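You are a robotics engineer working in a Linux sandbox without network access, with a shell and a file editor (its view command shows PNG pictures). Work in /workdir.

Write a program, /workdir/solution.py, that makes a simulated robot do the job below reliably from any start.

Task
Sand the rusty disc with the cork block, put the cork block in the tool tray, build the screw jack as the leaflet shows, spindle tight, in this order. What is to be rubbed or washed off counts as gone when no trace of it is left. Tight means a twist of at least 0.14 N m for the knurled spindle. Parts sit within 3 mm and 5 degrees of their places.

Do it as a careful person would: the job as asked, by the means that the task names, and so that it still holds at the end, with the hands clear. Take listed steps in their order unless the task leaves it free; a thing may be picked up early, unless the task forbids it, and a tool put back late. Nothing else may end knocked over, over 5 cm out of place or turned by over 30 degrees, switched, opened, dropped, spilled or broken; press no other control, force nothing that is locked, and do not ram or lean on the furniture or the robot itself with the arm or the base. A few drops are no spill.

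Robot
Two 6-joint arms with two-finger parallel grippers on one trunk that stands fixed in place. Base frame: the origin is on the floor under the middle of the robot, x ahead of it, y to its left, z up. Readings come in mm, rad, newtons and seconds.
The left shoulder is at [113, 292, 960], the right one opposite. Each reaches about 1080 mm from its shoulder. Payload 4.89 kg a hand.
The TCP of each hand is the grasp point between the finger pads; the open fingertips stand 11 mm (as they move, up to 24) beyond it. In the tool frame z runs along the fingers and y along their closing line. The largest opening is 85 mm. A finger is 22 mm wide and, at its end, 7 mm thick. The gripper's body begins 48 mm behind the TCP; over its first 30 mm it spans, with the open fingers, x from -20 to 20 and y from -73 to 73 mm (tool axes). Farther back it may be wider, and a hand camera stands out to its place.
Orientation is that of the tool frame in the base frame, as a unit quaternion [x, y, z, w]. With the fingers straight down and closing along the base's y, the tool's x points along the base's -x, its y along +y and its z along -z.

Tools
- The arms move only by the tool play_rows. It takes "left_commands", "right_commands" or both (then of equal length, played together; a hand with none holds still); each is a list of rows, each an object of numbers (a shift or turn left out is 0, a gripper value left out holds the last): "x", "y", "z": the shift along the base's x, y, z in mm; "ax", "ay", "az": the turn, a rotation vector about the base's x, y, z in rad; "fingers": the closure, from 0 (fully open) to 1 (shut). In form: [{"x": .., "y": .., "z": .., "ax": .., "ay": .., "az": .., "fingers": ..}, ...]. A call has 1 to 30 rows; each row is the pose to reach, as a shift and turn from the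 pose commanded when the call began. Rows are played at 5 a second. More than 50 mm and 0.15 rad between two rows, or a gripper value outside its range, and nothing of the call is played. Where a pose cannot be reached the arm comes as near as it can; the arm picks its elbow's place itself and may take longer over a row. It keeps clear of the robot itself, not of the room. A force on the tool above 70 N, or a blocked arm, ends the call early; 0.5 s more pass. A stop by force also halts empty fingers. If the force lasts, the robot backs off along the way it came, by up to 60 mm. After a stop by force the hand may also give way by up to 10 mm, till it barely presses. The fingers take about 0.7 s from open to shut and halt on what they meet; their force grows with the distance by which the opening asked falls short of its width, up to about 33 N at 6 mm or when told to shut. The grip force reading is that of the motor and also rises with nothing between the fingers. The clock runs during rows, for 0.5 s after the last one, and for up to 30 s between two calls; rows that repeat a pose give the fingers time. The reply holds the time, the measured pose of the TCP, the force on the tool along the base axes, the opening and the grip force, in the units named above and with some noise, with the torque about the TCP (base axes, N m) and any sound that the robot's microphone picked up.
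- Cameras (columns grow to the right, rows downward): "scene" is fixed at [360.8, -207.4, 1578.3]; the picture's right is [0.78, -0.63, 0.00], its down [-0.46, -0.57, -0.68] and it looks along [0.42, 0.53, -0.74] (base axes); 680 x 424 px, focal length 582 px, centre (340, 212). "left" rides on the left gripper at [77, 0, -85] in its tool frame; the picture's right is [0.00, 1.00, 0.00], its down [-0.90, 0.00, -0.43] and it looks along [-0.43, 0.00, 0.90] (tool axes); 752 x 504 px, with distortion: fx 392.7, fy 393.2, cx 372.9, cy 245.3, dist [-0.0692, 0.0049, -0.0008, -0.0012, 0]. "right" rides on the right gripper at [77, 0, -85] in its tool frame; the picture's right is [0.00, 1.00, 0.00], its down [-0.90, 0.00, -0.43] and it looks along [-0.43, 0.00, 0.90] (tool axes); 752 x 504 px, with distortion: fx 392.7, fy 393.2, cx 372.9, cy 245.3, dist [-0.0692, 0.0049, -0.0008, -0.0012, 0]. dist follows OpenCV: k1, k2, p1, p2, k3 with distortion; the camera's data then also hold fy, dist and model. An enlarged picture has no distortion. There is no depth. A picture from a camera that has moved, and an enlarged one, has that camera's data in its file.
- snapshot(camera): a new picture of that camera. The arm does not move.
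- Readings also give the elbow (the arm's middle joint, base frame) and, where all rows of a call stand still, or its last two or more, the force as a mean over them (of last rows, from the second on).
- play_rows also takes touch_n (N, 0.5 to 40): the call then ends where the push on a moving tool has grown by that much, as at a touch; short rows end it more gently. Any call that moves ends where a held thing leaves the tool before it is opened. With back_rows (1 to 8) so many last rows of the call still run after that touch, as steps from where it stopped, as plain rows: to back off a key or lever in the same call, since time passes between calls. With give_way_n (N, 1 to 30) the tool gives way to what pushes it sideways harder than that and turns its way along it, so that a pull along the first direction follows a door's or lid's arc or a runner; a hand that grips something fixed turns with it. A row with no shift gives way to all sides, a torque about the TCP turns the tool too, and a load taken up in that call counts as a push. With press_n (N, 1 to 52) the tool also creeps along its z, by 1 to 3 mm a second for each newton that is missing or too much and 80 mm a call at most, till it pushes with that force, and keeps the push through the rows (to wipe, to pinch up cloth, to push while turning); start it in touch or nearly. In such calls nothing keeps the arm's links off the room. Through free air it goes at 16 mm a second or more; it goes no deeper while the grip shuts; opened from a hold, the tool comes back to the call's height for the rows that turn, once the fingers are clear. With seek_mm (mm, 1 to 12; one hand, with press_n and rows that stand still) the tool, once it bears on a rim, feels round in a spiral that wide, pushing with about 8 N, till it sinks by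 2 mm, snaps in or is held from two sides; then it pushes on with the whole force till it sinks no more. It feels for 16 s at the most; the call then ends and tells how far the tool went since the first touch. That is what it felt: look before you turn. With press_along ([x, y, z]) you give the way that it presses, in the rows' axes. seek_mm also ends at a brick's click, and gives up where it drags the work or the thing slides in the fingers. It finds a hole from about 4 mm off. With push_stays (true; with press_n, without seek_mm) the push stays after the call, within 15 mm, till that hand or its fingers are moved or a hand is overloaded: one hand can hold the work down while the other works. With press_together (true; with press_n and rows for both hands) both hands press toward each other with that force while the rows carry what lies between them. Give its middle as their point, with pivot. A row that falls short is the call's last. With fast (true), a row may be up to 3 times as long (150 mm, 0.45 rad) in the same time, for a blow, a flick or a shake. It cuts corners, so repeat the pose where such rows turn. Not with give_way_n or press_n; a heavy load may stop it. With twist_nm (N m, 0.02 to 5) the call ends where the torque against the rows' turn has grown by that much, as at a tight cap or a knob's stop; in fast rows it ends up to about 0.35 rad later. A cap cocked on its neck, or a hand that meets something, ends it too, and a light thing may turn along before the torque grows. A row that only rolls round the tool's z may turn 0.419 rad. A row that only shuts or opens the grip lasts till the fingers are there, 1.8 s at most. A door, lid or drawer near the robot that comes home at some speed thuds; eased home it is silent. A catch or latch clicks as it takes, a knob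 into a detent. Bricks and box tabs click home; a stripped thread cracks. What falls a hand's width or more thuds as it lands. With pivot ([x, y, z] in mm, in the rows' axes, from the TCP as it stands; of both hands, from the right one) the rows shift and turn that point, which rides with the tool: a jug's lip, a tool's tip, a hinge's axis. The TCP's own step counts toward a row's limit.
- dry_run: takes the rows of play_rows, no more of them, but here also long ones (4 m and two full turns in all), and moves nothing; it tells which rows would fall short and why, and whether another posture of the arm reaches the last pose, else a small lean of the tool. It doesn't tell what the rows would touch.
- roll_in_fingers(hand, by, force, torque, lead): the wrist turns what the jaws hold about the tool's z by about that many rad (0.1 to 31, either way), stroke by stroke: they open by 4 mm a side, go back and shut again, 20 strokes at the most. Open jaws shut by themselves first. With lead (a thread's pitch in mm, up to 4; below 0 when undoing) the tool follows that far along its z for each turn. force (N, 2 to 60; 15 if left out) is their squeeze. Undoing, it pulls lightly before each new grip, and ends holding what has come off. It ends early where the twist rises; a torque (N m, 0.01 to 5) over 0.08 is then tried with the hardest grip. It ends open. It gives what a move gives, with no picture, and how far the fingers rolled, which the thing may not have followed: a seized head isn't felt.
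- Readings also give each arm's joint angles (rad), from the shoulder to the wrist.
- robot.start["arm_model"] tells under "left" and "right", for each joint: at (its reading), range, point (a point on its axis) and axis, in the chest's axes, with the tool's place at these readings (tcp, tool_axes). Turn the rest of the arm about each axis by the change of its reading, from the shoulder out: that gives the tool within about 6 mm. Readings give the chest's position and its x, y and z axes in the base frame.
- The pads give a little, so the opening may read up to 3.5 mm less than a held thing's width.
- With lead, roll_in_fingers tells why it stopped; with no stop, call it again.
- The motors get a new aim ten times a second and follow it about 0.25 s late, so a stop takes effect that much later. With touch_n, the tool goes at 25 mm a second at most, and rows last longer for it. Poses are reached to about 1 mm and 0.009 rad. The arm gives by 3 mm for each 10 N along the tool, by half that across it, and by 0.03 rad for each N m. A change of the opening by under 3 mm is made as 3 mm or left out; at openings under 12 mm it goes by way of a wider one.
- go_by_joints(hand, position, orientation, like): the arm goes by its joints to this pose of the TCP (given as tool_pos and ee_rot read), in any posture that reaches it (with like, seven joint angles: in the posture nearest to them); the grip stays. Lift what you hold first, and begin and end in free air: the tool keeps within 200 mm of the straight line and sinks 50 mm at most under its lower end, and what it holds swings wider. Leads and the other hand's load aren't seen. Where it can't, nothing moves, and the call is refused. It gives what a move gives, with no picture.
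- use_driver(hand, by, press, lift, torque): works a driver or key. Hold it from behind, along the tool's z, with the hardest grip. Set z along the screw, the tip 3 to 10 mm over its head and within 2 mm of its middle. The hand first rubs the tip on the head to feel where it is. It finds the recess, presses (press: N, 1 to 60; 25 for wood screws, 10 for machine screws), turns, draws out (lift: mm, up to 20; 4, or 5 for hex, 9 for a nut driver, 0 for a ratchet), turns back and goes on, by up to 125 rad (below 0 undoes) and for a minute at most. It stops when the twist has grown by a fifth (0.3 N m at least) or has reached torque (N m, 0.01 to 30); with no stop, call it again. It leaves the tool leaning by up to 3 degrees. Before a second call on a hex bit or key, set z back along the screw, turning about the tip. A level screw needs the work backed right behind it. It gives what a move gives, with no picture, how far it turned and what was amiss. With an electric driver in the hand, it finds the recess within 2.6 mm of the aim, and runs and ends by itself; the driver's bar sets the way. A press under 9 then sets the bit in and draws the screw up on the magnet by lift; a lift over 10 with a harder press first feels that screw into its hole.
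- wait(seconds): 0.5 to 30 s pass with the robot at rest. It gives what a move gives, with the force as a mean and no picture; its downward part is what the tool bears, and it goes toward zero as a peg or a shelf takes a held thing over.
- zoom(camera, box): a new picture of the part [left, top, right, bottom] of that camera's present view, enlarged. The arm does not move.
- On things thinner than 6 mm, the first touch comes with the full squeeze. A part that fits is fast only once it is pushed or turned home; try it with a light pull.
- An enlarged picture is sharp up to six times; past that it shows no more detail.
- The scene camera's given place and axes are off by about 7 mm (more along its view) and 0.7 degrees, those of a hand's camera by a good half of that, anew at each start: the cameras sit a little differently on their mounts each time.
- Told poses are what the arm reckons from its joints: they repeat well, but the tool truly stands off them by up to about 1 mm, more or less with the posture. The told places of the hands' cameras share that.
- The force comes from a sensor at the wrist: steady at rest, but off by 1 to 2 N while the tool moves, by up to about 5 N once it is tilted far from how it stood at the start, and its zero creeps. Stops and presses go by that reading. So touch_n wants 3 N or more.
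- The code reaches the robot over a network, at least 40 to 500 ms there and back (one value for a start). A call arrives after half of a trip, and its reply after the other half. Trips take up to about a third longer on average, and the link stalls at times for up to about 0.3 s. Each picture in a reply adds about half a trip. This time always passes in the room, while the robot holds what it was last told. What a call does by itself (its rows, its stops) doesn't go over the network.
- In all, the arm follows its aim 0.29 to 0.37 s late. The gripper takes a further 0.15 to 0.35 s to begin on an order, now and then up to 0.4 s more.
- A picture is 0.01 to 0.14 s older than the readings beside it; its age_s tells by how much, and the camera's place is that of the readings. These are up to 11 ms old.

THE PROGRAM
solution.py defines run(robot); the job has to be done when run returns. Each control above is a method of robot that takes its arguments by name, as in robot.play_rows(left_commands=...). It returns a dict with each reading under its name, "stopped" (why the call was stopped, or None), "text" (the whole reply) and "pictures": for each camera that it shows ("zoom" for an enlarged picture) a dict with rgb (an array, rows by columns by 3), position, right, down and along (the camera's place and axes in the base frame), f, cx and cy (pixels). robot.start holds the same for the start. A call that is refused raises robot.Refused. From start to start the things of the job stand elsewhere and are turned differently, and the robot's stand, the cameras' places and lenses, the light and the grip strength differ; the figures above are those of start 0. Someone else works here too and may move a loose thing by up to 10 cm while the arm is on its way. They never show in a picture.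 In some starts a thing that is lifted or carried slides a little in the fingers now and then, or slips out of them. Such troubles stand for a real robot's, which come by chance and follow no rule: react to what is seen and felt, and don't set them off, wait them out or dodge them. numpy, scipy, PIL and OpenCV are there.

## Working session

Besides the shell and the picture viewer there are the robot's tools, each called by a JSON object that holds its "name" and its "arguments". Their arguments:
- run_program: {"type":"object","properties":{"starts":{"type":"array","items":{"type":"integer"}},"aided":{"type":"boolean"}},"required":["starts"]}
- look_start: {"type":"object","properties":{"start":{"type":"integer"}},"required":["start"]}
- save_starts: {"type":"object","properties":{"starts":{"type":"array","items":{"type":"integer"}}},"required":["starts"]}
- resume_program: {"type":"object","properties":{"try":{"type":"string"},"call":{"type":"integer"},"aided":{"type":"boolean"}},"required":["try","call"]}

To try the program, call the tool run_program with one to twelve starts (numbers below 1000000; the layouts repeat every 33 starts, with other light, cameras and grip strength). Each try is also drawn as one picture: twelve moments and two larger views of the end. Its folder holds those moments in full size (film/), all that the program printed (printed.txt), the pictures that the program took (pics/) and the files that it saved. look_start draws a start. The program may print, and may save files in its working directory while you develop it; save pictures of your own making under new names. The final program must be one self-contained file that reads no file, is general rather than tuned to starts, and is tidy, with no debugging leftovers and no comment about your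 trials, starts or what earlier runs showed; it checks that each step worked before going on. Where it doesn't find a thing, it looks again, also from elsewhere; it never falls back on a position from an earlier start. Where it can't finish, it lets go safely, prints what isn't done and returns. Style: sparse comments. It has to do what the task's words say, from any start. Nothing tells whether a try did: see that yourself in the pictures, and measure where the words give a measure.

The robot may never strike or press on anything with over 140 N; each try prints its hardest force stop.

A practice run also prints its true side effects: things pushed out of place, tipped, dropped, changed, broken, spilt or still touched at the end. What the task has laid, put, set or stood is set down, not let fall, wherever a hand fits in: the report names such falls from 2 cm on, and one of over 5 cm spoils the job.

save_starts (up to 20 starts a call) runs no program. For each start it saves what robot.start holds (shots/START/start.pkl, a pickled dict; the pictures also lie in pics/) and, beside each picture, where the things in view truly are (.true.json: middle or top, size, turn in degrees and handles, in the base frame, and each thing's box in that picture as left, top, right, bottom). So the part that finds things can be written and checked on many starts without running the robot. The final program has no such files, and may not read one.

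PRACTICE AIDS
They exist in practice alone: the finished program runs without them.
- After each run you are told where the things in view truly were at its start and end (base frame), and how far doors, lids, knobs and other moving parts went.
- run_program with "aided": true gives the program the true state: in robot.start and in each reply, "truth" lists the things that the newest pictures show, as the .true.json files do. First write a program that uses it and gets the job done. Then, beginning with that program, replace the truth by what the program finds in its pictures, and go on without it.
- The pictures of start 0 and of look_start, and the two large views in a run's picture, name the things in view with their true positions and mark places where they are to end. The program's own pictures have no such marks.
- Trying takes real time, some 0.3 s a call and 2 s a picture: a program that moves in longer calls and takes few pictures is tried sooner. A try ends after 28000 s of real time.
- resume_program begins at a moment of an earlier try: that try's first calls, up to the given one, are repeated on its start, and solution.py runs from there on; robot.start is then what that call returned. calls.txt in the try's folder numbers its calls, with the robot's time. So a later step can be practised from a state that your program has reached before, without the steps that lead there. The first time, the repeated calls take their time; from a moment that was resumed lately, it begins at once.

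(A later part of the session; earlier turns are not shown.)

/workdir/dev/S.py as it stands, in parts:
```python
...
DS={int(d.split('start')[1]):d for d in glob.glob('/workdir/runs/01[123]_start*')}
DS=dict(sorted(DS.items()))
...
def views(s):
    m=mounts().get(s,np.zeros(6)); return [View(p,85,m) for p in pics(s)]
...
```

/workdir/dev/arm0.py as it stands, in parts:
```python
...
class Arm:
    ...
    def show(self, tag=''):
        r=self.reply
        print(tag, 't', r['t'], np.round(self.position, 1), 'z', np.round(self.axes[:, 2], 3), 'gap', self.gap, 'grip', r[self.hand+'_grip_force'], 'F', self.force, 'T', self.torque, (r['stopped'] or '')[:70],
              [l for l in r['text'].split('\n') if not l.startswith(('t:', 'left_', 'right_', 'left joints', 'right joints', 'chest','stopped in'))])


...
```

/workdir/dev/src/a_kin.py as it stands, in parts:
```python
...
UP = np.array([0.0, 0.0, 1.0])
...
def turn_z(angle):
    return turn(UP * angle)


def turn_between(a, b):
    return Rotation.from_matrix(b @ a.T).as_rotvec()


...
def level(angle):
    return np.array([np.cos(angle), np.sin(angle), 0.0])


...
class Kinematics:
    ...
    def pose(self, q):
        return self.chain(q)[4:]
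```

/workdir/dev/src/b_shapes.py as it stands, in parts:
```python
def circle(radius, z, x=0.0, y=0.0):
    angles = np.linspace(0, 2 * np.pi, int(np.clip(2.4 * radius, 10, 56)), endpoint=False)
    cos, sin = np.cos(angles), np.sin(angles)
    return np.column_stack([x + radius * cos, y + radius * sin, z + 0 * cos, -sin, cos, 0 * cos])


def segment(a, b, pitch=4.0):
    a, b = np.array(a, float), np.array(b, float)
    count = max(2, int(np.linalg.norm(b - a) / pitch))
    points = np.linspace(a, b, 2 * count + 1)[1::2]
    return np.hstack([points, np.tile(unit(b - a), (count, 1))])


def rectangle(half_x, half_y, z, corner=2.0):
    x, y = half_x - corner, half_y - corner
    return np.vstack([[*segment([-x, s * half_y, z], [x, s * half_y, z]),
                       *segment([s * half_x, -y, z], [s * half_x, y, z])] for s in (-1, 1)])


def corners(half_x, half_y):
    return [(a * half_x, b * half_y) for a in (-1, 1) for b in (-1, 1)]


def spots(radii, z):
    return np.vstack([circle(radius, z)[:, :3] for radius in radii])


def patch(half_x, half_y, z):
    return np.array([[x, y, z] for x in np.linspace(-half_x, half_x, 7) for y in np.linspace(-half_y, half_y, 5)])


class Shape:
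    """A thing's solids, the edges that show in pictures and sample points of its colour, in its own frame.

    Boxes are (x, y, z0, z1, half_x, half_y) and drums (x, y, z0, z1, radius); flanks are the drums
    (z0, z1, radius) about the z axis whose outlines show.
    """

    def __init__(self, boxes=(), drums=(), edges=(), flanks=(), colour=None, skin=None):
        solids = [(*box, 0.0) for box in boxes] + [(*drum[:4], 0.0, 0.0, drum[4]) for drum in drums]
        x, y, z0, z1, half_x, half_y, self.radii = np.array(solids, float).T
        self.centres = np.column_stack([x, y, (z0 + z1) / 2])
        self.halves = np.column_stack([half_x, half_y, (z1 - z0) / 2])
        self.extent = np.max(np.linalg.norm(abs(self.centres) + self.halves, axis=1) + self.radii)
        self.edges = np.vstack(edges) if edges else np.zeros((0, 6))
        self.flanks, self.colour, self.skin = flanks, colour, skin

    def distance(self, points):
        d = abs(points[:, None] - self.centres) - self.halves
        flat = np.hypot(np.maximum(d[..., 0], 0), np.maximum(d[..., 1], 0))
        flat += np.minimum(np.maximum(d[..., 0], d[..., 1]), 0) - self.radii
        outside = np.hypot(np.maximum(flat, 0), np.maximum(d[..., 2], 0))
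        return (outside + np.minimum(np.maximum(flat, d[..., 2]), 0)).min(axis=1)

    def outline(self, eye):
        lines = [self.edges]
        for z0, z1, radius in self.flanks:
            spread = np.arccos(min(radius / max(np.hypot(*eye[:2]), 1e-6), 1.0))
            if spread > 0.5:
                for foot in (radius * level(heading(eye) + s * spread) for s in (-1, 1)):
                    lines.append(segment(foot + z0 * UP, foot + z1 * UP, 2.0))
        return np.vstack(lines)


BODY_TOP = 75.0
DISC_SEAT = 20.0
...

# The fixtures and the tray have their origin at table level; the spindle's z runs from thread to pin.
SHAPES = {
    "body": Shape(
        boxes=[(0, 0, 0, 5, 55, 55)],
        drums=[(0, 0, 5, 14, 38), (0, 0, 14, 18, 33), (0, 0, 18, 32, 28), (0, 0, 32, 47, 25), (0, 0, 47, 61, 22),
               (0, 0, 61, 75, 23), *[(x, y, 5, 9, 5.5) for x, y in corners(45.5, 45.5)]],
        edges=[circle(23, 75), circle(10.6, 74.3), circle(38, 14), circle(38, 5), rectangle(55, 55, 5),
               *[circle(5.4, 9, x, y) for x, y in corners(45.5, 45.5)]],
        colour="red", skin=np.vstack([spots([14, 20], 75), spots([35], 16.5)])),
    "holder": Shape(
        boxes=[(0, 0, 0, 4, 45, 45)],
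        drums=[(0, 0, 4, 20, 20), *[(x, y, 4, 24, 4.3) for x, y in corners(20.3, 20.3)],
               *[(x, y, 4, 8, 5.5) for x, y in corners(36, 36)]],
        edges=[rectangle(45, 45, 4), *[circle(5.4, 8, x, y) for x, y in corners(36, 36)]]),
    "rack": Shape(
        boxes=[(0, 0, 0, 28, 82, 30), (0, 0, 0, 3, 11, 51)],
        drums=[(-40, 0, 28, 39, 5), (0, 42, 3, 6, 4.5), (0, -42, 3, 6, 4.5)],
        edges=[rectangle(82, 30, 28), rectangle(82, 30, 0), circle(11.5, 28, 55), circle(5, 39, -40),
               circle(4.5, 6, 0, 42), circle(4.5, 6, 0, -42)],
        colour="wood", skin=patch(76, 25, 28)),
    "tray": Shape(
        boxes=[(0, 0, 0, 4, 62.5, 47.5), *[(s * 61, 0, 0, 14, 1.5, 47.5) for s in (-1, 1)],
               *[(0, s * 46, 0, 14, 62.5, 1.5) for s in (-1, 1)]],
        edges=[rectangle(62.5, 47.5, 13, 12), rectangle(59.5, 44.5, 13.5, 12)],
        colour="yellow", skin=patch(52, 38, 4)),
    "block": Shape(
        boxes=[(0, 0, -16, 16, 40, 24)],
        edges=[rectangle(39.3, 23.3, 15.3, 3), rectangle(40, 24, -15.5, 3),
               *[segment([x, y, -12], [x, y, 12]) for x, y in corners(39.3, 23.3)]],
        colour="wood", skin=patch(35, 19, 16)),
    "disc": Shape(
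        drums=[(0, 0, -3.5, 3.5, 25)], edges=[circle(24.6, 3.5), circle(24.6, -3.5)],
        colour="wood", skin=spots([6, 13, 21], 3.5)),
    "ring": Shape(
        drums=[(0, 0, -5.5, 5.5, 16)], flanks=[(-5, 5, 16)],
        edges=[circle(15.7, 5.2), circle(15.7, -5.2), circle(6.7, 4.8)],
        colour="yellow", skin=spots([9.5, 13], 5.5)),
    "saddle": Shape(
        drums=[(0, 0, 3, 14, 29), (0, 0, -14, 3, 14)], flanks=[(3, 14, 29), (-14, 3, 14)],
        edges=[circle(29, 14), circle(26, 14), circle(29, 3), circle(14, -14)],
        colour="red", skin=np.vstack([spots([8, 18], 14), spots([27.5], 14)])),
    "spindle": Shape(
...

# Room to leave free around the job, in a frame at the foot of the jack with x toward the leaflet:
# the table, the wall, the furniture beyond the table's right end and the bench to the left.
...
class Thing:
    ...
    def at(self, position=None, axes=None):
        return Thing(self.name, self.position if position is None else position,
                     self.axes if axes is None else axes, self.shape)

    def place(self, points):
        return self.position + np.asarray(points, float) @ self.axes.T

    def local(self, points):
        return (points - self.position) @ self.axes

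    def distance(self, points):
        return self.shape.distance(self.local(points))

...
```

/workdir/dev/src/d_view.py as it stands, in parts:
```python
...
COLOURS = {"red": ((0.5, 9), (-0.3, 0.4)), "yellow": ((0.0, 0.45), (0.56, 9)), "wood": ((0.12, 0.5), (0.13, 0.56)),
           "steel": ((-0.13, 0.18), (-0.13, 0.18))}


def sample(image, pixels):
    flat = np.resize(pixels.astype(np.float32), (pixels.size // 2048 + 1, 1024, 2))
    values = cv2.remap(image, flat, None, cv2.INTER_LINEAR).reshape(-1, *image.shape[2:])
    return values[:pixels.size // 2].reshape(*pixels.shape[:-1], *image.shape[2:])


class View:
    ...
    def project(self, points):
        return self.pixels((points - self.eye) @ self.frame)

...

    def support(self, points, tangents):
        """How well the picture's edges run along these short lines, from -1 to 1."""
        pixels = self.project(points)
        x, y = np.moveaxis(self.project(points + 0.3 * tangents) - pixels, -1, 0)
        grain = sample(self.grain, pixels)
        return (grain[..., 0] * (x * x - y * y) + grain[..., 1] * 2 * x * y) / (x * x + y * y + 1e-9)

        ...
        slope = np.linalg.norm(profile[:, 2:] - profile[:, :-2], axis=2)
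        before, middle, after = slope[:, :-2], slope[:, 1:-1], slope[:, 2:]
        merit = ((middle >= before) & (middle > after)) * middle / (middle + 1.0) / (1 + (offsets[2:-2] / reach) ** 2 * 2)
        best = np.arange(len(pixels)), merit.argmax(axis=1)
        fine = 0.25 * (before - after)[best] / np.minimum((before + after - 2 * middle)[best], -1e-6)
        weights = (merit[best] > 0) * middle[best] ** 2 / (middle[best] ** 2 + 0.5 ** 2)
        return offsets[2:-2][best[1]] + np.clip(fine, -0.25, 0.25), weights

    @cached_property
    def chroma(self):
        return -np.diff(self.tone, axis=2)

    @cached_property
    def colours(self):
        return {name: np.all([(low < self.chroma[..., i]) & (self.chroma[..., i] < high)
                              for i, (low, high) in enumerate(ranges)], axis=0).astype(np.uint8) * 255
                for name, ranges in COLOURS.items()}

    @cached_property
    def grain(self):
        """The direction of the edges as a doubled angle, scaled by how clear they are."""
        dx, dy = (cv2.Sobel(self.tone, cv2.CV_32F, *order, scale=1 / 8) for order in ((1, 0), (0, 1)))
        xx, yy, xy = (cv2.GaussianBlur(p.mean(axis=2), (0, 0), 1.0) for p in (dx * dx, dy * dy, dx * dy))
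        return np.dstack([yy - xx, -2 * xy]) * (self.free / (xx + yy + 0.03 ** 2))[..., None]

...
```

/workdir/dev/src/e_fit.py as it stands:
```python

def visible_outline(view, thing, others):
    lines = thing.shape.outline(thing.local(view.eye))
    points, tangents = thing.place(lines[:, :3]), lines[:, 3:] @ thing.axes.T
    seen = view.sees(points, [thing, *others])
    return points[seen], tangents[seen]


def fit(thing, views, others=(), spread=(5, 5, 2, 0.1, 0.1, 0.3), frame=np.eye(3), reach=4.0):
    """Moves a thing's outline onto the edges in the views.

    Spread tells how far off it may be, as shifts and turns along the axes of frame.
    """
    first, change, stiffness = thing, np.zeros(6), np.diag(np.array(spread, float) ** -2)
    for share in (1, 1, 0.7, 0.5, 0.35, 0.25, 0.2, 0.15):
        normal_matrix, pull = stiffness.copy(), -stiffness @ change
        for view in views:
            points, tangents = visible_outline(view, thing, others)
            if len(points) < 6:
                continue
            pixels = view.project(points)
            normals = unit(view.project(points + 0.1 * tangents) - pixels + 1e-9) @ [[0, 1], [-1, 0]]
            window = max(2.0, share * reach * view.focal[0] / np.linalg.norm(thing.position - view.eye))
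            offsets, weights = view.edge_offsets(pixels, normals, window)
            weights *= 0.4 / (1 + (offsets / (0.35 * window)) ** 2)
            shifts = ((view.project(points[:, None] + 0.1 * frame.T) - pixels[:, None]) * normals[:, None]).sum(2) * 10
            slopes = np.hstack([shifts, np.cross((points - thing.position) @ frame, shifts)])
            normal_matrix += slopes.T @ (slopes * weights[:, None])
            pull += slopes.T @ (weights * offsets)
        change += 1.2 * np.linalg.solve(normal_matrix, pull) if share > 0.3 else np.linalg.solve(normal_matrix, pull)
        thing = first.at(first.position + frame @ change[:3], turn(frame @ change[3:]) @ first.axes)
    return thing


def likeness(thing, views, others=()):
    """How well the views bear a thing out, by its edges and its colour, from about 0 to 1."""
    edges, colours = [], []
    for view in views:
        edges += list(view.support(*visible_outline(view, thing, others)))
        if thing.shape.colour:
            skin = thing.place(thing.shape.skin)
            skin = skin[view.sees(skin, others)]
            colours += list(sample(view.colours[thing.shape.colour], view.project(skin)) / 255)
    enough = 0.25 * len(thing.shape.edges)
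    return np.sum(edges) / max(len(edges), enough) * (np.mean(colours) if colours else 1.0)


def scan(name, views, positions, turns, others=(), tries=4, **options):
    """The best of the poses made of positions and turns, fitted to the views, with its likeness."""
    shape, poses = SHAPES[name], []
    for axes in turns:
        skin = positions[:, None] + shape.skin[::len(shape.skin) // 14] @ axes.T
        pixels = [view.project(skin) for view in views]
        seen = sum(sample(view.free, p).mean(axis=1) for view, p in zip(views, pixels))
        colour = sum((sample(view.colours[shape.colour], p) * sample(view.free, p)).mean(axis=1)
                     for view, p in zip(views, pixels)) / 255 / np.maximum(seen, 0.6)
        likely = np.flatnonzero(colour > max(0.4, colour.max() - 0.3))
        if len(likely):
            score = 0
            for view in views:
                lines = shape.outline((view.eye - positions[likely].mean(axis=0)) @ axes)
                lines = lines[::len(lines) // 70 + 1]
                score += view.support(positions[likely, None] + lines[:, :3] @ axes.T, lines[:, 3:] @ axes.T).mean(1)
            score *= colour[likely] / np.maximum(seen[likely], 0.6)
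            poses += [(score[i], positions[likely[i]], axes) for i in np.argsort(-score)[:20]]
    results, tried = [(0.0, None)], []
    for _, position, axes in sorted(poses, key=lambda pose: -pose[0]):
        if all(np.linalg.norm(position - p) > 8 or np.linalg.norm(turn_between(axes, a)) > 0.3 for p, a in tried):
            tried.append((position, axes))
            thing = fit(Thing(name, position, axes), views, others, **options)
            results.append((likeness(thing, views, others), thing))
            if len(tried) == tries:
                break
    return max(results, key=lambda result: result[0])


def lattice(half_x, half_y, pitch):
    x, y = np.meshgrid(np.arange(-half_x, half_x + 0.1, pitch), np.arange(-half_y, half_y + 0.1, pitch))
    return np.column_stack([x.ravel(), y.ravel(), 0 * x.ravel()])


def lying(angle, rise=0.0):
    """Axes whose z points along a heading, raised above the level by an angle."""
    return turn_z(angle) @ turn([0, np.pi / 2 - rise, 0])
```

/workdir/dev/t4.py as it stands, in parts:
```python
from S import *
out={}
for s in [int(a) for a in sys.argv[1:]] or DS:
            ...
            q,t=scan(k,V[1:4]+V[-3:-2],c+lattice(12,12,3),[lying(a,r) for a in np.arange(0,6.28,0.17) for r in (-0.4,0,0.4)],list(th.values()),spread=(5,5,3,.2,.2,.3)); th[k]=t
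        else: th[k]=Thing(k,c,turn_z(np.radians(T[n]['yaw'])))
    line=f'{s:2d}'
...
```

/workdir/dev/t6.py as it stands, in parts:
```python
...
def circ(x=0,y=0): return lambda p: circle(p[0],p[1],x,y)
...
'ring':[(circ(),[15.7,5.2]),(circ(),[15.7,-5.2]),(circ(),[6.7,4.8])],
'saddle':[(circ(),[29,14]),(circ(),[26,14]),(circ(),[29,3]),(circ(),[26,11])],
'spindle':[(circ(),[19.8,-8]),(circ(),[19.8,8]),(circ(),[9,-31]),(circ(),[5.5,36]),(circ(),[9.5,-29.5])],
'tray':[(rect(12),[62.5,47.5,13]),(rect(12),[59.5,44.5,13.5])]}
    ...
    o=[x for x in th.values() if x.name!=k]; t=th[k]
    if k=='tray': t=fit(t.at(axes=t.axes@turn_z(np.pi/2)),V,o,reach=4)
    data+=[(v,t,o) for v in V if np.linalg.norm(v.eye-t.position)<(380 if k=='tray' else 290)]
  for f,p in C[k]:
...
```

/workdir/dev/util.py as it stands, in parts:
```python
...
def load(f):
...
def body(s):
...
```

```bash
cd /workdir; python3 - <<'EOF'
p='dev/src/b_shapes.py'; s=open(p).read()
a=s.index('SHAPES = {'); b=s.index('# Room to leave')
s=s[:a]+'''SHAPES = {
    "body": Shape(
        boxes=[(0, 0, 0, 5, 55, 55)],
        drums=[(0, 0, 5, 14, 40), (0, 0, 14, 18, 34), (0, 0, 18, 32, 28), (0, 0, 32, 47, 25), (0, 0, 47, 61, 22),
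               (0, 0, 61, 75, 23), *[(x, y, 5, 9, 5.5) for x, y in corners(45, 45)]],
        edges=[circle(23, 75.2), circle(10.2, 74.4), circle(40, 13.7), circle(40, 5.5), rectangle(54.8, 54.8, 5),
               *[circle(5.3, 9.3, x, y) for x, y in corners(45, 45)]],
        colour="red", skin=np.vstack([spots([14, 20], 75), spots([37], 16)])),
    "holder": Shape(
        boxes=[(0, 0, 0, 4, 45, 45)],
        drums=[(0, 0, 4, 20, 22), *[(x, y, 4, 24, 4.3) for x, y in corners(20.3, 20.3)],
               *[(x, y, 4, 8, 5.5) for x, y in corners(35, 35)]],
        edges=[rectangle(45, 45, 4), *[circle(5.3, 8.2, x, y) for x, y in corners(35, 35)]]),
    "rack": Shape(
        boxes=[(0, 0, 0, 28, 80, 30), (0, 0, 0, 3, 15, 51)],
        drums=[(-40, 0, 28, 39, 5), (0, 42, 3, 6, 4.5), (0, -42, 3, 6, 4.5)],
        edges=[rectangle(80, 30, 28), rectangle(80, 30, 1), circle(11.6, 28.3, 55), circle(5.1, 39, -40)],
        colour="wood", skin=patch(74, 25, 28)),
    "tray": Shape(
        boxes=[(0, 0, 0, 4, 62.5, 47.5), *[(s * 61, 0, 0, 14, 1.5, 47.5) for s in (-1, 1)],
               *[(0, s * 46, 0, 14, 62.5, 1.5) for s in (-1, 1)]],
        edges=[rectangle(62.5, 47.5, 13, 12), rectangle(59.5, 44.5, 13.5, 12)],
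        colour="yellow", skin=patch(52, 38, 4)),
    "block": Shape(
        boxes=[(0, 0, -16, 16, 40, 24)],
        edges=[rectangle(39.6, 23.4, 14.6, 3), rectangle(39.8, 23.9, -15.5, 3),
               *[segment([x, y, -12], [x, y, 12]) for x, y in corners(39.3, 23.3)]],
        colour="wood", skin=patch(35, 19, 16)),
    "disc": Shape(
        drums=[(0, 0, -3.5, 3.5, 25)], edges=[circle(24.7, 3.3)],
        colour="wood", skin=spots([6, 13, 21], 3.5)),
    "ring": Shape(
        drums=[(0, 0, -5.5, 5.5, 16)], flanks=[(-4.5, 4.5, 16)],
        edges=[circle(15.8, 4.8), circle(15.8, -4.8), circle(6.7, 5), circle(6.7, -5)],
        colour="yellow", skin=spots([9.5, 13], 5.5)),
    "saddle": Shape(
        drums=[(0, 0, 3.5, 14, 29), (0, 0, -14, 3.5, 14)], flanks=[(4, 13, 29), (-14, 3, 14)],
        edges=[circle(29, 13.6), circle(25.9, 13.6), circle(29, 4), circle(14, -14)],
        colour="red", skin=np.vstack([spots([8, 18], 14), spots([27.5], 14)])),
    "spindle": Shape(
        drums=[(0, 0, -8, 8, 20), (0, 0, -31, -8, 10), (0, 0, 8, 36, 6)],
        flanks=[(-8, 8, 19.8), (-30, -9, 9.5), (9, 34, 6)],
        edges=[circle(19.8, -8), circle(19.8, 8), circle(9, -31), circle(5, 36)],
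        colour="steel", skin=np.array([[0, 0, z] for z in np.linspace(-28, 34, 22)])),
}

'''+s[b:]
open(p,'w').write(s)
p='dev/t4.py'; s=open(p).read()
s=s.replace("turn_z(np.radians(T[n]['yaw'])))","turn_z(np.radians(T[n]['yaw']+90*(k=='tray'))))")
open(p,'w').write(s)
p='dev/t6.py'; s=open(p).read()
s=s.replace("    if k=='tray': t=fit(t.at(axes=t.axes@turn_z(np.pi/2)),V,o,reach=4)\n","").replace(",(circ(),[26,11])","").replace("(circ(),[5.5,36])","(circ(),[5,36])")
open(p,'w').write(s)
EOF
python3 dev/t4.py > dev/t4.txt; head -4 dev/t4.txt; python3 dev/t6.py spindle tray body holder saddle ring
```

```text
 0 bod -0.1 -0.3 -0.2   0 0.72| rac -0.3 -0.3 -1.9   0 0.66| hol  0.1 -0.3  0.8   0 0.62| blo  0.3 -0.8 -1.0   2 0.83| dis  0.0 -0.2 -0.9   1 0.86| rin -0.1 -0.4 -0.7   1 0.81| sad  0.3 -0.8 -1.2   0 0.79| spi  0.8 -2.2 -0.9  90 0.51| tra  0.1 -0.4  0.1   0 0.88|
 1 bod  0.1  0.6  1.0   0 0.75| rac -0.1  0.7 -0.0   0 0.73| hol  0.3  0.5  1.8   0 0.68| blo  0.1  0.5 -0.3   2 0.82| dis  0.2  0.8  0.3   0 0.87| rin  0.3  0.7  0.8   1 0.82| sad -0.0  0.7  0.0   1 0.84| spi  1.3 -0.9 -0.3  93 0.45| tra  0.8  1.6  1.2   0 0.90|
 2 bod  0.4  0.2  1.0   0 0.76| rac  0.5  0.4  0.2   0 0.73| hol  0.2 -0.3  1.0   0 0.68| blo -0.4 -0.0  0.1   0 0.86| dis  0.1  0.2 -0.4   0 0.87| rin  0.4  0.5  1.3   1 0.82| sad  0.7  0.3  0.2   0 0.83| spi  1.9  2.1 -0.0  90 0.49| tra -0.2 -0.0  0.3   0 0.87|
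 3 bod  0.1 -0.3  0.7   0 0.76| rac  0.3 -0.2 -0.8   0 0.76| hol  0.2 -0.2  1.5   0 0.68| blo  0.4 -0.6 -0.3   1 0.84| dis  0.1 -0.0 -0.1   0 0.87| rin  0.1 -0.4 -0.1   1 0.83| sad -0.3 -0.0 -0.6   0 0.83| spi  2.6 -1.2 -1.1  91 0.57| tra  0.1 -0.3  0.8   0 0.90|
spindle [19.8 -8. ] -> [19.52 -7.59] n 1237 med 0.63 support 0.5
spindle [19.8  8. ] -> [19.35  7.94] n 1633 med 0.6 support 0.54
spindle [  9. -31.] -> [  9.65 -30.69] n 590 med 0.6 support 0.59
spindle [ 5. 36.] -> [ 4.55 35.86] n 362 med 0.7 support 0.47
spindle [  9.5 -29.5] -> [ 10.2  -29.27] n 607 med 0.67 support 0.47
tray [62.5 47.5 13. ] -> [62.39 47.4  13.22] n 3893 med 0.3 support 0.94
tray [59.5 44.5 13.5] -> [59.79 44.74 13.16] n 3659 med 0.31 support 0.84
body [23. 75.] -> [23.04 75.46] n 3914 med 0.35 support 0.77
body [10.6 74.3] -> [10.18 74.31] n 1728 med 0.31 support 0.95
body [38. 14.] -> [40.08 13.44] n 3434 med 0.25 support 0.91Traceback (most recent call last):
  File "/workdir/dev/t6.py", line 35, in <module>
    A,b,w=np.vstack(A),np.hstack(b),np.hstack(w)
          ~~~~~~~~~^^^
    return _nx.concatenate(arrs, 0, dtype=dtype, casting=casting)
           ~~~~~~~~~~~~~~~^^^^^^^^^^^^^^^^^^^^^^^^^^^^^^^^^^^^^^^
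ValueError: need at least one array to concatenate
```

```bash
cd /workdir; python3 - <<'EOF'
p='dev/src/b_shapes.py'; s=open(p).read()
a=s.index('BODY_TOP = '); b=s.index('# Room to leave')
s=s[:a]+'''# The fixtures and the tray have their origin at table level; the spindle's z runs from thread to pin.
SHAPES = {
    "body": Shape(
        boxes=[(0, 0, 0, 5, 55, 55)],
        drums=[(0, 0, 5, 14, 40), (0, 0, 14, 18, 34), (0, 0, 18, 32, 28), (0, 0, 32, 47, 25), (0, 0, 47, 61, 22),
               (0, 0, 61, 76, 23), *[(x, y, 5, 10, 5.5) for x, y in corners(45, 45)]],
        edges=[circle(23, 76), circle(10.2, 75.6), circle(40, 14.2), circle(40, 6), rectangle(54.8, 54.8, 5.4),
               *[circle(5.3, 10, x, y) for x, y in corners(45, 45)]],
        colour="red", skin=np.vstack([spots([14, 20], 76), spots([37], 16)])),
    "holder": Shape(
        boxes=[(0, 0, 0, 5, 45, 45)],
        drums=[(0, 0, 5, 20, 22), *[(x, y, 5, 24, 4.3) for x, y in corners(20.3, 20.3)],
               *[(x, y, 5, 10, 5.5) for x, y in corners(35, 35)]],
        edges=[rectangle(45, 45, 5.4), circle(24.7, 26.8), *[circle(5.3, 10, x, y) for x, y in corners(35, 35)]],
        colour="wood", skin=spots([8, 20], 27)),
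    "rack": Shape(
        boxes=[(0, 0, 0, 28, 80, 30), (0, 0, 0, 3, 15, 51)],
        drums=[(-40, 0, 28, 39, 5), (0, 42, 3, 6, 4.5), (0, -42, 3, 6, 4.5)],
        edges=[rectangle(80, 30, 27.6), rectangle(80, 30, 0.5), circle(11.6, 28, 55), circle(5.1, 38.7, -40)],
        colour="wood", skin=patch(74, 25, 28)),
    "tray": Shape(
        boxes=[(0, 0, 0, 4, 62.5, 47.5), *[(s * 61, 0, 0, 14, 1.5, 47.5) for s in (-1, 1)],
               *[(0, s * 46, 0, 14, 62.5, 1.5) for s in (-1, 1)]],
        edges=[rectangle(62.4, 47.4, 13.6, 12), rectangle(59.8, 44.8, 13.6, 12)],
        colour="yellow", skin=patch(54, 39, 5)),
    "block": Shape(
        boxes=[(0, 0, -16, 16, 40, 24)],
        edges=[rectangle(39.6, 23.4, 14.6, 3), rectangle(39.8, 23.9, -15.5, 3),
               *[segment([x, y, -12], [x, y, 12]) for x, y in corners(39.3, 23.3)]],
        colour="wood", skin=patch(35, 19, 16)),
    "disc": Shape(
        drums=[(0, 0, -3.5, 3.5, 25)], edges=[circle(24.7, 3.3)],
        colour="metal", skin=spots([6, 13, 21], 3.5)),
    "ring": Shape(
        drums=[(0, 0, -5.5, 5.5, 16)], flanks=[(-4.5, 4.5, 16)],
        edges=[circle(15.8, 4.8), circle(15.8, -4.8), circle(6.7, 5), circle(6.7, -5)],
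        colour="yellow", skin=spots([9.5, 13], 5.5)),
    "saddle": Shape(
        drums=[(0, 0, 3.5, 14, 29), (0, 0, -14, 3.5, 14)], flanks=[(4, 13, 29), (-14, 3, 14)],
        edges=[circle(29, 13.6), circle(25.9, 13.6), circle(29, 4), circle(14, -14)],
        colour="red", skin=spots([8, 17, 26], 14)),
    "spindle": Shape(
        drums=[(0, 0, -8, 8, 20), (0, 0, -31, -8, 10), (0, 0, 8, 36, 6)],
        flanks=[(-8, 8, 19.8), (-30, -9, 9.8), (9, 34, 6)],
        edges=[circle(19.8, -8), circle(19.8, 8), circle(9.5, -30.8), circle(4.8, 36)],
        colour="steel", skin=np.array([[0, 0, z] for z in np.linspace(-28, 34, 22)])),
}

'''+s[b:]
open(p,'w').write(s)

p='dev/src/d_view.py'; s=open(p).read()
s=s.replace('''           "steel": ((-0.13, 0.18), (-0.13, 0.18))}''','''           "steel": ((-0.13, 0.18), (-0.13, 0.18)), "metal": ((-0.13, 0.5), (-0.13, 0.56))}''')
s=s.replace('''    @cached_property
    def features(self):''','''    @cached_property
    def busy(self):
        return cv2.GaussianBlur(np.linalg.norm(self.grain, axis=2), (0, 0), 10)

    @cached_property
    def features(self):''')
open(p,'w').write(s)

p='dev/src/e_fit.py'; s=open(p).read()
a=s.index('def scan('); b=s.index('def lattice')
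s=s[:a]+'''def seen_mean(views, images, points):
    """For each row of points, the mean of the views' images where these show them."""
    total = weight = 0
    for view, image in zip(views, images):
        pixels = view.project(points)
        free = sample(view.free, pixels)
        total, weight = total + (sample(image, pixels) * free).mean(axis=1), weight + free.mean(axis=1)
    return total / np.maximum(weight, 0.6), weight


def scan(name, views, stances, others=(), tries=5, **options):
    """The likeness and fitted pose of the best match; stances are pairs of (positions, list of axes)."""
    shape, poses = SHAPES[name], []
    colours = [view.colours[shape.colour] for view in views]
    for positions, turns in stances:
        core = positions[:, None] + circle(11, 0)[::4, :3]
        promise = seen_mean(views, colours, core)[0] / 255
        keep = np.flatnonzero(promise > 0.5)
        if shape.colour in ("steel", "metal"):
            busy = seen_mean(views, [view.busy for view in views], core[keep])[0]
            keep = keep[np.argsort(-busy * promise[keep])[:600]]
        positions = positions[keep]
        for axes in turns if len(keep) else []:
            colour, seen = seen_mean(views, colours, positions[:, None] + shape.skin[::len(shape.skin) // 14] @ axes.T)
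            likely = np.argsort(-colour, kind="stable")[:500]
            score = 0
            for view in views:
                lines = shape.outline((view.eye - np.median(positions[likely], axis=0)) @ axes)
                lines = lines[::len(lines) // 70 + 1]
                score += view.support(positions[likely, None] + lines[:, :3] @ axes.T, lines[:, 3:] @ axes.T).mean(1)
            score *= colour[likely] / np.maximum(seen[likely], 0.6)
            poses += [(score[i], positions[likely[i]], axes) for i in np.argsort(-score)[:20]]
    results, tried = [(0.0, None)], []
    for _, position, axes in sorted(poses, key=lambda pose: -pose[0]):
        if all(np.linalg.norm(position - p) > 8 or np.linalg.norm(turn_between(axes, a)) > 0.3 for p, a in tried):
            tried.append((position, axes))
            thing = fit(Thing(name, position, axes), views, others, **options)
            results.append((likeness(thing, views, others), thing))
            if len(tried) == tries:
                break
    return max(results, key=lambda result: result[0])


'''+s[b:]
s=s.replace("        change += 1.2 * np.linalg.solve(normal_matrix, pull) if share > 0.3 else np.linalg.solve(normal_matrix, pull)\n","        change += np.linalg.solve(normal_matrix, pull)\n")
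s=s.replace("for share in (1, 1, 0.7, 0.5, 0.35, 0.25, 0.2, 0.15):","for share in (1, 1, 1, 0.7, 0.5, 0.35, 0.25, 0.2, 0.15):")
s+='''

def spins(count, sweep=2 * np.pi, axes=np.eye(3)):
    return [turn_z(angle) @ axes for angle in np.linspace(0, sweep, count, endpoint=False)]


# The ways a thing can rest: the height of its origin and its possible axes.
RESTS = {
    "holder": [(0, spins(12, np.pi / 2))],
    "rack": [(0, spins(72))],
    "tray": [(0, spins(30, np.pi))],
    "block": [(16, spins(24, np.pi))],
    "disc": [(3.5, spins(1))],
    "ring": [(5.5, spins(1))],
    "saddle": [(14, spins(1))],
    "spindle": [(20.5, [axes for rise in (0, 0.43, -0.45) for axes in spins(30, axes=lying(0, rise))])],
}
'''
open(p,'w').write(s)
EOF
cat > dev/t7.py <<'EOF'
from S import *
F=pickle.load(open('dev/fits.pkl','rb'))
def ground(P,th,z0):
    P=P.copy(); P[:,2]=z0
    for h in (4,28):
        for t in th:
            if t.name in('body','rack','tray','holder'):
                ins=t.distance(np.c_[P[:,:2],np.full(len(P),z0+h-1)])<0
                P[ins,2]=z0+h
    return P
for s in [int(a) for a in sys.argv[1:]] or DS:
    V=views(s); B,y=util.body(s); W=turn_z(np.radians(y)); th=[Thing('body',*F[s]['body'])]; body=th[0]
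    L=body.position+(lattice(150,400,4)+[-85,45,0])@W.T; line=f'{s:2d}'
    for k in ['holder','rack','tray','block','saddle','ring','disc','spindle']:
        t0=time.time(); P=ground(L,th,body.position[2]) if k not in('holder','rack','tray') else L
        if k=='disc': P=np.array([th[1].place([0,0,20])])
        st=[]
        for h,turns in RESTS[k]:
            Q=P+UP*h
            if k!='disc': Q=Q[np.min([t.distance(Q) for t in th],axis=0)>(10 if k=='spindle' else -3)]
            st.append((Q,turns))
        q,t=scan(k,V[1:4],st,th,spread=(5,5,3,.15,.15,.3) if k=='spindle' else (5,5,2,.03,.03,.3))
        e=np.linalg.norm(t.position-F[s][k][0]) if t and k in F[s] else -1
        q2=0
        if k not in('disc',):
            q2,t2=scan(k,V[1:4],[(Q[np.linalg.norm(Q-t.position,axis=1)>35],tu) for Q,tu in st],th+[t],spread=(5,5,3,.15,.15,.3))
        line+=f' {k[:3]} {q:.2f}/{q2:.2f} {e:3.1f} {time.time()-t0:.0f}s|'; th.append(t)
    print(line,flush=True)
EOF
python3 dev/t4.py > dev/t4.txt; (python3 dev/t7.py 0 1 2 3 4 5 6 7 8 9 10 11 > dev/a.txt 2>&1 & python3 dev/t7.py 12 13 14 15 17 18 19 20 23 27 31 32 > dev/b.txt 2>&1; wait); cat dev/a.txt dev/b.txt; cat runs/00*/pics/*zoom*.json | head -c 500
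```

```text
 0 hol 0.68/0.15 2.2 2s| rac 0.59/0.32 0.2 4s| tra 0.93/0.40 1.7 1s| blo 0.86/0.36 0.8 1s| sad 0.79/0.15 3.5 1s| rin 0.30/0.23 372.6 1s| dis 0.90/0.00 0.6 0s| spi 0.52/0.50 0.6 4s|
 1 hol 0.75/0.19 1.9 1s| rac 0.68/0.36 0.5 4s| tra 0.93/0.28 2.8 2s| blo 0.83/0.17 0.5 1s| sad 0.85/0.19 0.5 1s| rin 0.86/0.27 0.7 1s| dis 0.92/0.00 0.5 0s| spi 0.35/0.40 249.8 4s|
 2 hol 0.74/0.21 1.3 2s| rac 0.69/0.37 0.1 4s| tra 0.91/0.26 0.5 2s| blo 0.89/0.23 0.4 2s| sad 0.84/0.24 0.2 1s| rin 0.88/0.26 0.6 1s| dis 0.92/0.00 0.1 0s| spi 0.46/0.35 0.2 4s|
 3 hol 0.74/0.22 1.9 2s| rac 0.69/0.36 0.4 4s| tra 0.94/0.27 0.7 2s| blo 0.86/0.15 0.3 1s| sad 0.85/0.20 0.3 1s| rin 0.28/0.23 361.2 1s| dis 0.92/0.00 0.6 0s| spi 0.55/0.41 0.2 3s|
 4 hol 0.75/0.21 1.4 1s| rac 0.67/0.32 0.3 3s| tra 0.91/0.29 4.5 1s| blo 0.84/0.21 0.3 1s| sad 0.85/0.16 0.4 1s| rin 0.21/0.84 399.8 1s| dis 0.92/0.00 0.3 0s| spi 0.55/0.29 0.4 4s|
 5 hol 0.76/0.19 1.9 2s| rac 0.65/0.38 0.2 4s| tra 0.94/0.34 0.6 2s| blo 0.88/0.26 0.4 1s| sad 0.85/0.14 0.4 1s| rin 0.27/0.25 403.3 1s| dis 0.92/0.00 0.7 0s| spi 0.57/0.36 0.4 4s|
 6 hol 0.74/0.21 1.8 2s| rac 0.73/0.35 0.5 4s| tra 0.94/0.28 0.6 2s| blo 0.83/0.28 1.2 1s| sad 0.83/0.21 0.1 1s| rin 0.89/0.27 0.5 1s| dis 0.92/0.00 0.4 0s| spi 0.35/0.32 216.0 4s|
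 7 hol 0.75/0.18 1.3 2s| rac 0.69/0.37 0.4 4s| tra 0.93/0.28 0.7 2s| blo 0.85/0.25 0.3 1s| sad 0.84/0.24 3.6 1s| rin 0.88/0.23 0.4 1s| dis 0.92/0.00 0.2 0s| spi 0.36/0.27 306.4 4s|
 8 hol 0.75/0.18 1.8 1s| rac 0.69/0.36 1.4 3s| tra 0.91/0.31 1.6 2s| blo 0.84/0.37 0.4 1s| sad 0.85/0.15 2.3 1s| rin 0.88/0.29 0.9 1s| dis 0.91/0.00 0.3 0s| spi 0.45/0.29 0.6 5s|
 9 hol 0.78/0.22 1.7 2s| rac 0.70/0.30 0.6 4s| tra 0.91/0.33 2.8 2s| blo 0.85/0.17 0.5 2s| sad 0.83/0.17 0.4 1s| rin 0.84/0.25 0.2 1s| dis 0.91/0.00 0.4 0s| spi 0.47/0.32 0.6 4s|
10 hol 0.73/0.20 2.0 2s| rac 0.69/0.38 0.8 4s| tra 0.92/0.32 1.4 2s| blo 0.86/0.35 1.5 1s| sad 0.77/0.19 1.0 1s| rin 0.86/0.26 0.9 1s| dis 0.91/0.00 1.6 0s| spi 0.39/0.26 233.1 4s|
11 hol 0.79/0.31 1.3 2s| rac 0.70/0.40 0.4 4s| tra 0.95/0.27 -1.0 2s| blo 0.84/0.43 0.5 1s| sad 0.84/0.19 0.6 1s| rin 0.25/0.27 382.9 1s| dis 0.92/0.00 0.6 0s| spi 0.49/0.48 150.5 4s|
12 hol 0.76/0.18 1.6 2s| rac 0.73/0.44 0.3 3s| tra 0.92/0.29 4.0 1s| blo 0.85/0.65 0.3 1s| sad 0.79/0.15 0.4 1s| rin 0.89/0.25 0.3 1s| dis 0.92/0.00 0.4 0s| spi 0.48/0.30 1.0 4s|
13 hol 0.75/0.25 2.0 2s| rac 0.70/0.34 0.4 4s| tra 0.52/0.28 -1.0 1s| blo 0.86/0.33 0.2 1s| sad 0.84/0.24 1.6 1s| rin 0.51/0.30 3.9 1s| dis 0.91/0.00 0.3 0s| spi 0.50/0.25 0.6 4s|
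14 hol 0.78/0.20 2.1 2s| rac 0.71/0.32 0.2 4s| tra 0.93/0.28 0.9 2s| blo 0.90/0.31 0.4 1s| sad 0.85/0.14 0.2 1s| rin 0.88/0.26 0.4 1s| dis 0.92/0.00 0.5 0s| spi 0.57/0.47 0.1 4s|
15 hol 0.74/0.20 1.5 2s| rac 0.72/0.35 0.7 4s| tra 0.94/0.42 2.3 1s| blo 0.81/0.28 0.4 1s| sad 0.85/0.16 0.3 1s| rin 0.84/0.28 0.2 1s| dis 0.93/0.00 0.3 0s| spi 0.32/0.27 434.9 4s|
17 hol 0.77/0.22 1.4 1s| rac 0.57/0.34 9.5 3s| tra 0.94/0.30 2.8 2s| blo 0.86/0.21 0.4 1s| sad 0.86/0.33 0.1 1s| rin 0.34/0.26 335.4 1s| dis 0.90/0.00 0.6 0s| spi 0.35/0.32 293.0 4s|
18 hol 0.75/0.24 1.7 2s| rac 0.67/0.28 0.7 4s| tra 0.92/0.27 2.1 2s| blo 0.87/0.40 0.4 1s| sad 0.80/0.18 2.0 1s| rin 0.85/0.21 0.5 1s| dis 0.91/0.00 0.2 0s| spi 0.52/0.45 0.5 4s|
19 hol 0.74/0.21 1.6 2s| rac 0.68/0.33 0.6 4s| tra 0.92/0.29 2.9 2s| blo 0.87/0.36 0.3 1s| sad 0.81/0.18 0.1 1s| rin 0.83/0.27 0.4 1s| dis 0.91/0.00 0.2 0s| spi 0.33/0.30 473.7 4s|
20 hol 0.74/0.16 1.4 2s| rac 0.64/0.35 0.5 4s| tra 0.89/0.36 2.7 1s| blo 0.88/0.24 0.3 1s| sad 0.80/0.15 0.3 1s| rin 0.81/0.24 0.1 1s| dis 0.91/0.00 0.2 0s| spi 0.51/0.29 0.3 4s|
23 hol 0.76/0.24 1.0 2s| rac 0.71/0.42 0.4 4s| tra 0.94/0.27 2.6 2s| blo 0.89/0.19 1.0 1s| sad 0.83/0.22 2.6 1s| rin 0.23/0.21 372.3 0s| dis 0.93/0.00 0.7 0s| spi 0.54/0.26 0.7 4s|
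27 hol 0.74/0.21 1.4 2s| rac 0.71/0.37 1.1 4s| tra 0.93/0.30 0.5 2s| blo 0.84/0.25 0.6 1s| sad 0.86/0.15 0.9 1s| rin 0.87/0.27 1.2 1s| dis 0.92/0.00 0.4 0s| spi 0.29/0.35 327.1 4s|
31 hol 0.72/0.17 1.8 2s| rac 0.64/0.41 0.5 4s| tra 0.93/0.28 3.2 2s| blo 0.85/0.24 0.6 1s| sad 0.83/0.19 0.3 1s| rin 0.26/0.23 371.1 1s| dis 0.92/0.00 0.2 0s| spi 0.49/0.27 0.2 4s|
32 hol 0.80/0.22 1.7 2s| rac 0.66/0.39 0.5 4s| tra 0.94/0.35 -1.0 2s| blo 0.85/0.32 1.1 1s| sad 0.83/0.18 0.2 1s| rin 0.88/0.32 0.2 1s| dis 0.92/0.00 0.3 0s| spi 0.52/0.30 352.2 4s|
{"position": [377.2, 375.0, 1690.6], "right": [-0.2605, -0.9655, 0.0], "down": [-0.8828, 0.2382, -0.4048], "along": [0.3908, -0.1055, -0.9144], "f": 1234.8, "cx": 520.2, "cy": 449.4, "age_s": 0.019}{"position": [377.2, 375.0, 1690.6], "right": [-0.2605, -0.9655, 0.0], "down": [-0.8828, 0.2382, -0.4048], "along": [0.3908, -0.1055, -0.9144], "f": 2469.7, "cx": 997.2, "cy": 898.9, "age_s": 0.019}{"position": [377.2, 375.0, 1690.6], "right": [-0.2605, -0.9655, 0.0], "down": [-0.8828, 0.2382, -0.4048Traceback (most recent call last):
  File "/workdir/dev/t4.py", line 12, in <module>
    q,t=scan(k,V[1:4]+V[-3:-2],c+lattice(12,12,3),[lying(a,r) for a in np.arange(0,6.28,0.17) for r in (-0.4,0,0.4)],list(th.values()),spread=(5,5,3,.2,.2,.3)); th[k]=t
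        ~~~~^^^^^^^^^^^^^^^^^^^^^^^^^^^^^^^^^^^^^^^^^^^^^^^^^^^^^^^^^^^^^^^^^^^^^^^^^^^^^^^^^^^^^^^^^^^^^^^^^^^^^^^^^^^^^^^^^^^^^^^^^^^^^^^^^^^^^^^^^^^^^^^^^^^
  File "/workdir/dev/src/e_fit.py", line 63, in scan
    for positions, turns in stances:
        ^^^^^^^^^^^^^^^^
ValueError: too many values to unpack (expected 2)
```

```bash
cd /workdir; python3 - <<'EOF'
p='dev/src/b_shapes.py'; s=open(p).read()
s=s.replace('''    (z0, z1, radius) about the z axis whose outlines show.
''','''    (z0, z1, radius) about the z axis whose outlines show; streaks are lines along which its surface is striped.
''')
s=s.replace("edges=(), flanks=(), colour=None, skin=None):","edges=(), flanks=(), streaks=(), colour=None, skin=None):")
s=s.replace('''        self.edges = np.vstack(edges) if edges else np.zeros((0, 6))
''','''        self.edges, self.streaks = (np.vstack([np.zeros((0, 6)), *lines]) for lines in (edges, streaks))
''')
s=s.replace('''    def outline(self, eye):
        lines = [self.edges]
''','''    def outline(self, eye, streaks=False):
        lines = [self.edges, self.streaks] if streaks else [self.edges]
''')
s=s.replace('''circle(4.8, 36)],
''','''circle(4.8, 36)],
        streaks=[*[circle(10, z)[::2] for z in range(-28, -10, 2)],
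                 *[segment(6 * level(a) + 11 * UP, 6 * level(a) + 33 * UP, 3.0) for a in np.arange(8) * np.pi / 4]],
''')
open(p,'w').write(s)
p='dev/src/d_view.py'; s=open(p).read()
s=s.replace('''    def support(self, points, tangents):''','''    def support(self, points, tangents, rough=False):''')
s=s.replace("grain = sample(self.grain, pixels)","grain = sample(self.rough_grain if rough else self.grain, pixels)")
s=s.replace('''    @cached_property
    def busy(self):''','''    @cached_property
    def rough_grain(self):
        return cv2.GaussianBlur(self.grain, (0, 0), 1.6)

    @cached_property
    def busy(self):''')
s=s.replace("0.03 ** 2","EPS ** 2").replace("def sample(","EPS = float(os.environ.get('EPS',0.02))\ndef sample(")
open(p,'w').write(s)
p='dev/src/e_fit.py'; s=open(p).read()
s=s.replace('''def visible_outline(view, thing, others):
    lines = thing.shape.outline(thing.local(view.eye))''','''def visible_outline(view, thing, others, streaks=False):
    lines = thing.shape.outline(thing.local(view.eye), streaks)''')
s=s.replace("view.support(*visible_outline(view, thing, others))","view.support(*visible_outline(view, thing, others, True))")
s=s.replace("axis=0)) @ axes)\n                lines = lines[::len(lines) // 70 + 1]","axis=0)) @ axes, True)\n                lines = lines[::len(lines) // 80 + 1]")
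s=s.replace("                score += view.support(positions[likely, None] + lines[:, :3] @ axes.T, lines[:, 3:] @ axes.T).mean(1)","                points = positions[likely, None] + lines[:, :3] @ axes.T\n                score += view.support(points, lines[:, 3:] @ axes.T, rough=True).mean(axis=1)")
s=s.replace('''            likely = np.argsort(-colour, kind="stable")[:500]
''','''            likely = np.flatnonzero(colour >= colour.max() - 0.35)
''')
open(p,'w').write(s)
p='dev/t4.py'; s=open(p).read()
s=s.replace("c+lattice(12,12,3),[lying(a,r) for a in np.arange(0,6.28,0.17) for r in (-0.4,0,0.4)],","[(c+lattice(12,12,3),RESTS[k][0][1])],")
open(p,'w').write(s)
p='dev/t7.py'; s=open(p).read()
s=s.replace("        t0=time.time(); P=","        if k not in os.environ.get('K',k): th+=[Thing(k,*F[s][k])] if k in F[s] else []; continue\n        t0=time.time(); P=")
open(p,'w').write(s)
EOF
cat > dev/par.sh <<'EOF'
#!/bin/bash
python3 $1 0 1 2 3 4 5 6 7 8 9 10 11 > dev/a.txt 2>&1 & python3 $1 12 13 14 15 17 18 19 20 23 27 31 32 > dev/b.txt 2>&1; wait; cat dev/a.txt dev/b.txt
EOF
chmod +x dev/par.sh; python3 dev/t4.py > dev/t4.txt; K="ring spindle" dev/par.sh dev/t7.py | paste - - ;  EPS=0.012 K="spindle" dev/par.sh dev/t7.py | paste - - - -
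```

```text
 0 rin 0.87/0.29 0.4 1s| spi 0.31/0.41 153.2 3s|	 1 rin 0.90/0.27 0.8 1s| spi 0.32/0.24 260.1 2s|
 2 rin 0.91/0.27 0.7 1s| spi 0.27/0.30 309.7 3s|	 3 rin 0.25/0.20 364.4 1s| spi 0.46/0.31 0.3 3s|
 4 rin 0.24/0.25 398.6 1s| spi 0.46/0.22 0.4 3s|	 5 rin 0.88/0.26 0.7 1s| spi 0.50/0.23 0.4 3s|
 6 rin 0.28/0.22 383.9 1s| spi 0.41/0.29 0.4 3s|	 7 rin 0.91/0.23 0.4 1s| spi 0.38/0.37 259.7 4s|
 8 rin 0.31/0.21 370.1 1s| spi 0.41/0.25 328.7 4s|	 9 rin 0.33/0.24 296.8 1s| spi 0.31/0.29 352.4 3s|
10 rin 0.29/0.21 385.0 1s| spi 0.31/0.26 242.8 3s|	11 rin 0.89/0.28 0.6 1s| spi 0.30/0.23 335.4 4s|
12 rin 0.29/0.32 370.0 1s| spi 0.35/0.32 5.0 2s|	13 rin 0.89/0.39 0.2 0s| spi 0.46/0.32 0.4 3s|
14 rin 0.26/0.21 380.4 1s| spi 0.27/0.36 325.9 2s|	15 rin 0.28/0.21 404.6 1s| spi 0.41/0.30 208.4 3s|
17 rin 0.91/0.32 0.7 1s| spi 0.26/0.25 344.2 4s|	18 rin 0.88/0.23 0.4 1s| spi 0.49/0.24 0.5 3s|
19 rin 0.25/0.22 390.5 1s| spi 0.46/0.29 463.1 3s|	20 rin 0.25/0.22 390.9 1s| spi 0.42/0.24 0.3 3s|
23 rin 0.91/0.27 0.5 1s| spi 0.21/0.52 190.8 3s|	27 rin 0.90/0.25 1.1 1s| spi 0.33/0.28 390.6 3s|
31 rin 0.31/0.21 370.9 1s| spi 0.41/0.32 0.3 2s|	32 rin 0.90/0.36 0.2 1s| spi 0.29/0.25 262.0 3s|
 0 spi 0.32/0.32 153.2 3s|	 1 spi 0.37/0.24 260.1 2s|	 2 spi 0.31/0.31 309.7 4s|	 3 spi 0.47/0.37 0.3 3s|
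 4 spi 0.23/0.48 259.2 3s|	 5 spi 0.51/0.23 0.4 3s|	 6 spi 0.44/0.33 0.4 3s|	 7 spi 0.40/0.38 206.1 3s|
 8 spi 0.27/0.44 187.9 4s|	 9 spi 0.32/0.31 352.4 3s|	10 spi 0.47/0.30 225.6 3s|	11 spi 0.23/0.22 262.6 3s|
12 spi 0.37/0.35 5.0 3s|	13 spi 0.47/0.32 0.4 3s|	14 spi 0.28/0.26 325.9 2s|	15 spi 0.44/0.36 208.4 4s|
17 spi 0.30/0.29 259.9 4s|	18 spi 0.51/0.31 0.5 3s|	19 spi 0.46/0.30 466.8 3s|	20 spi 0.44/0.26 0.3 3s|
23 spi 0.35/0.24 380.4 3s|	27 spi 0.26/0.36 346.0 3s|	31 spi 0.36/0.32 530.4 2s|	32 spi 0.31/0.27 262.0 3s|
```

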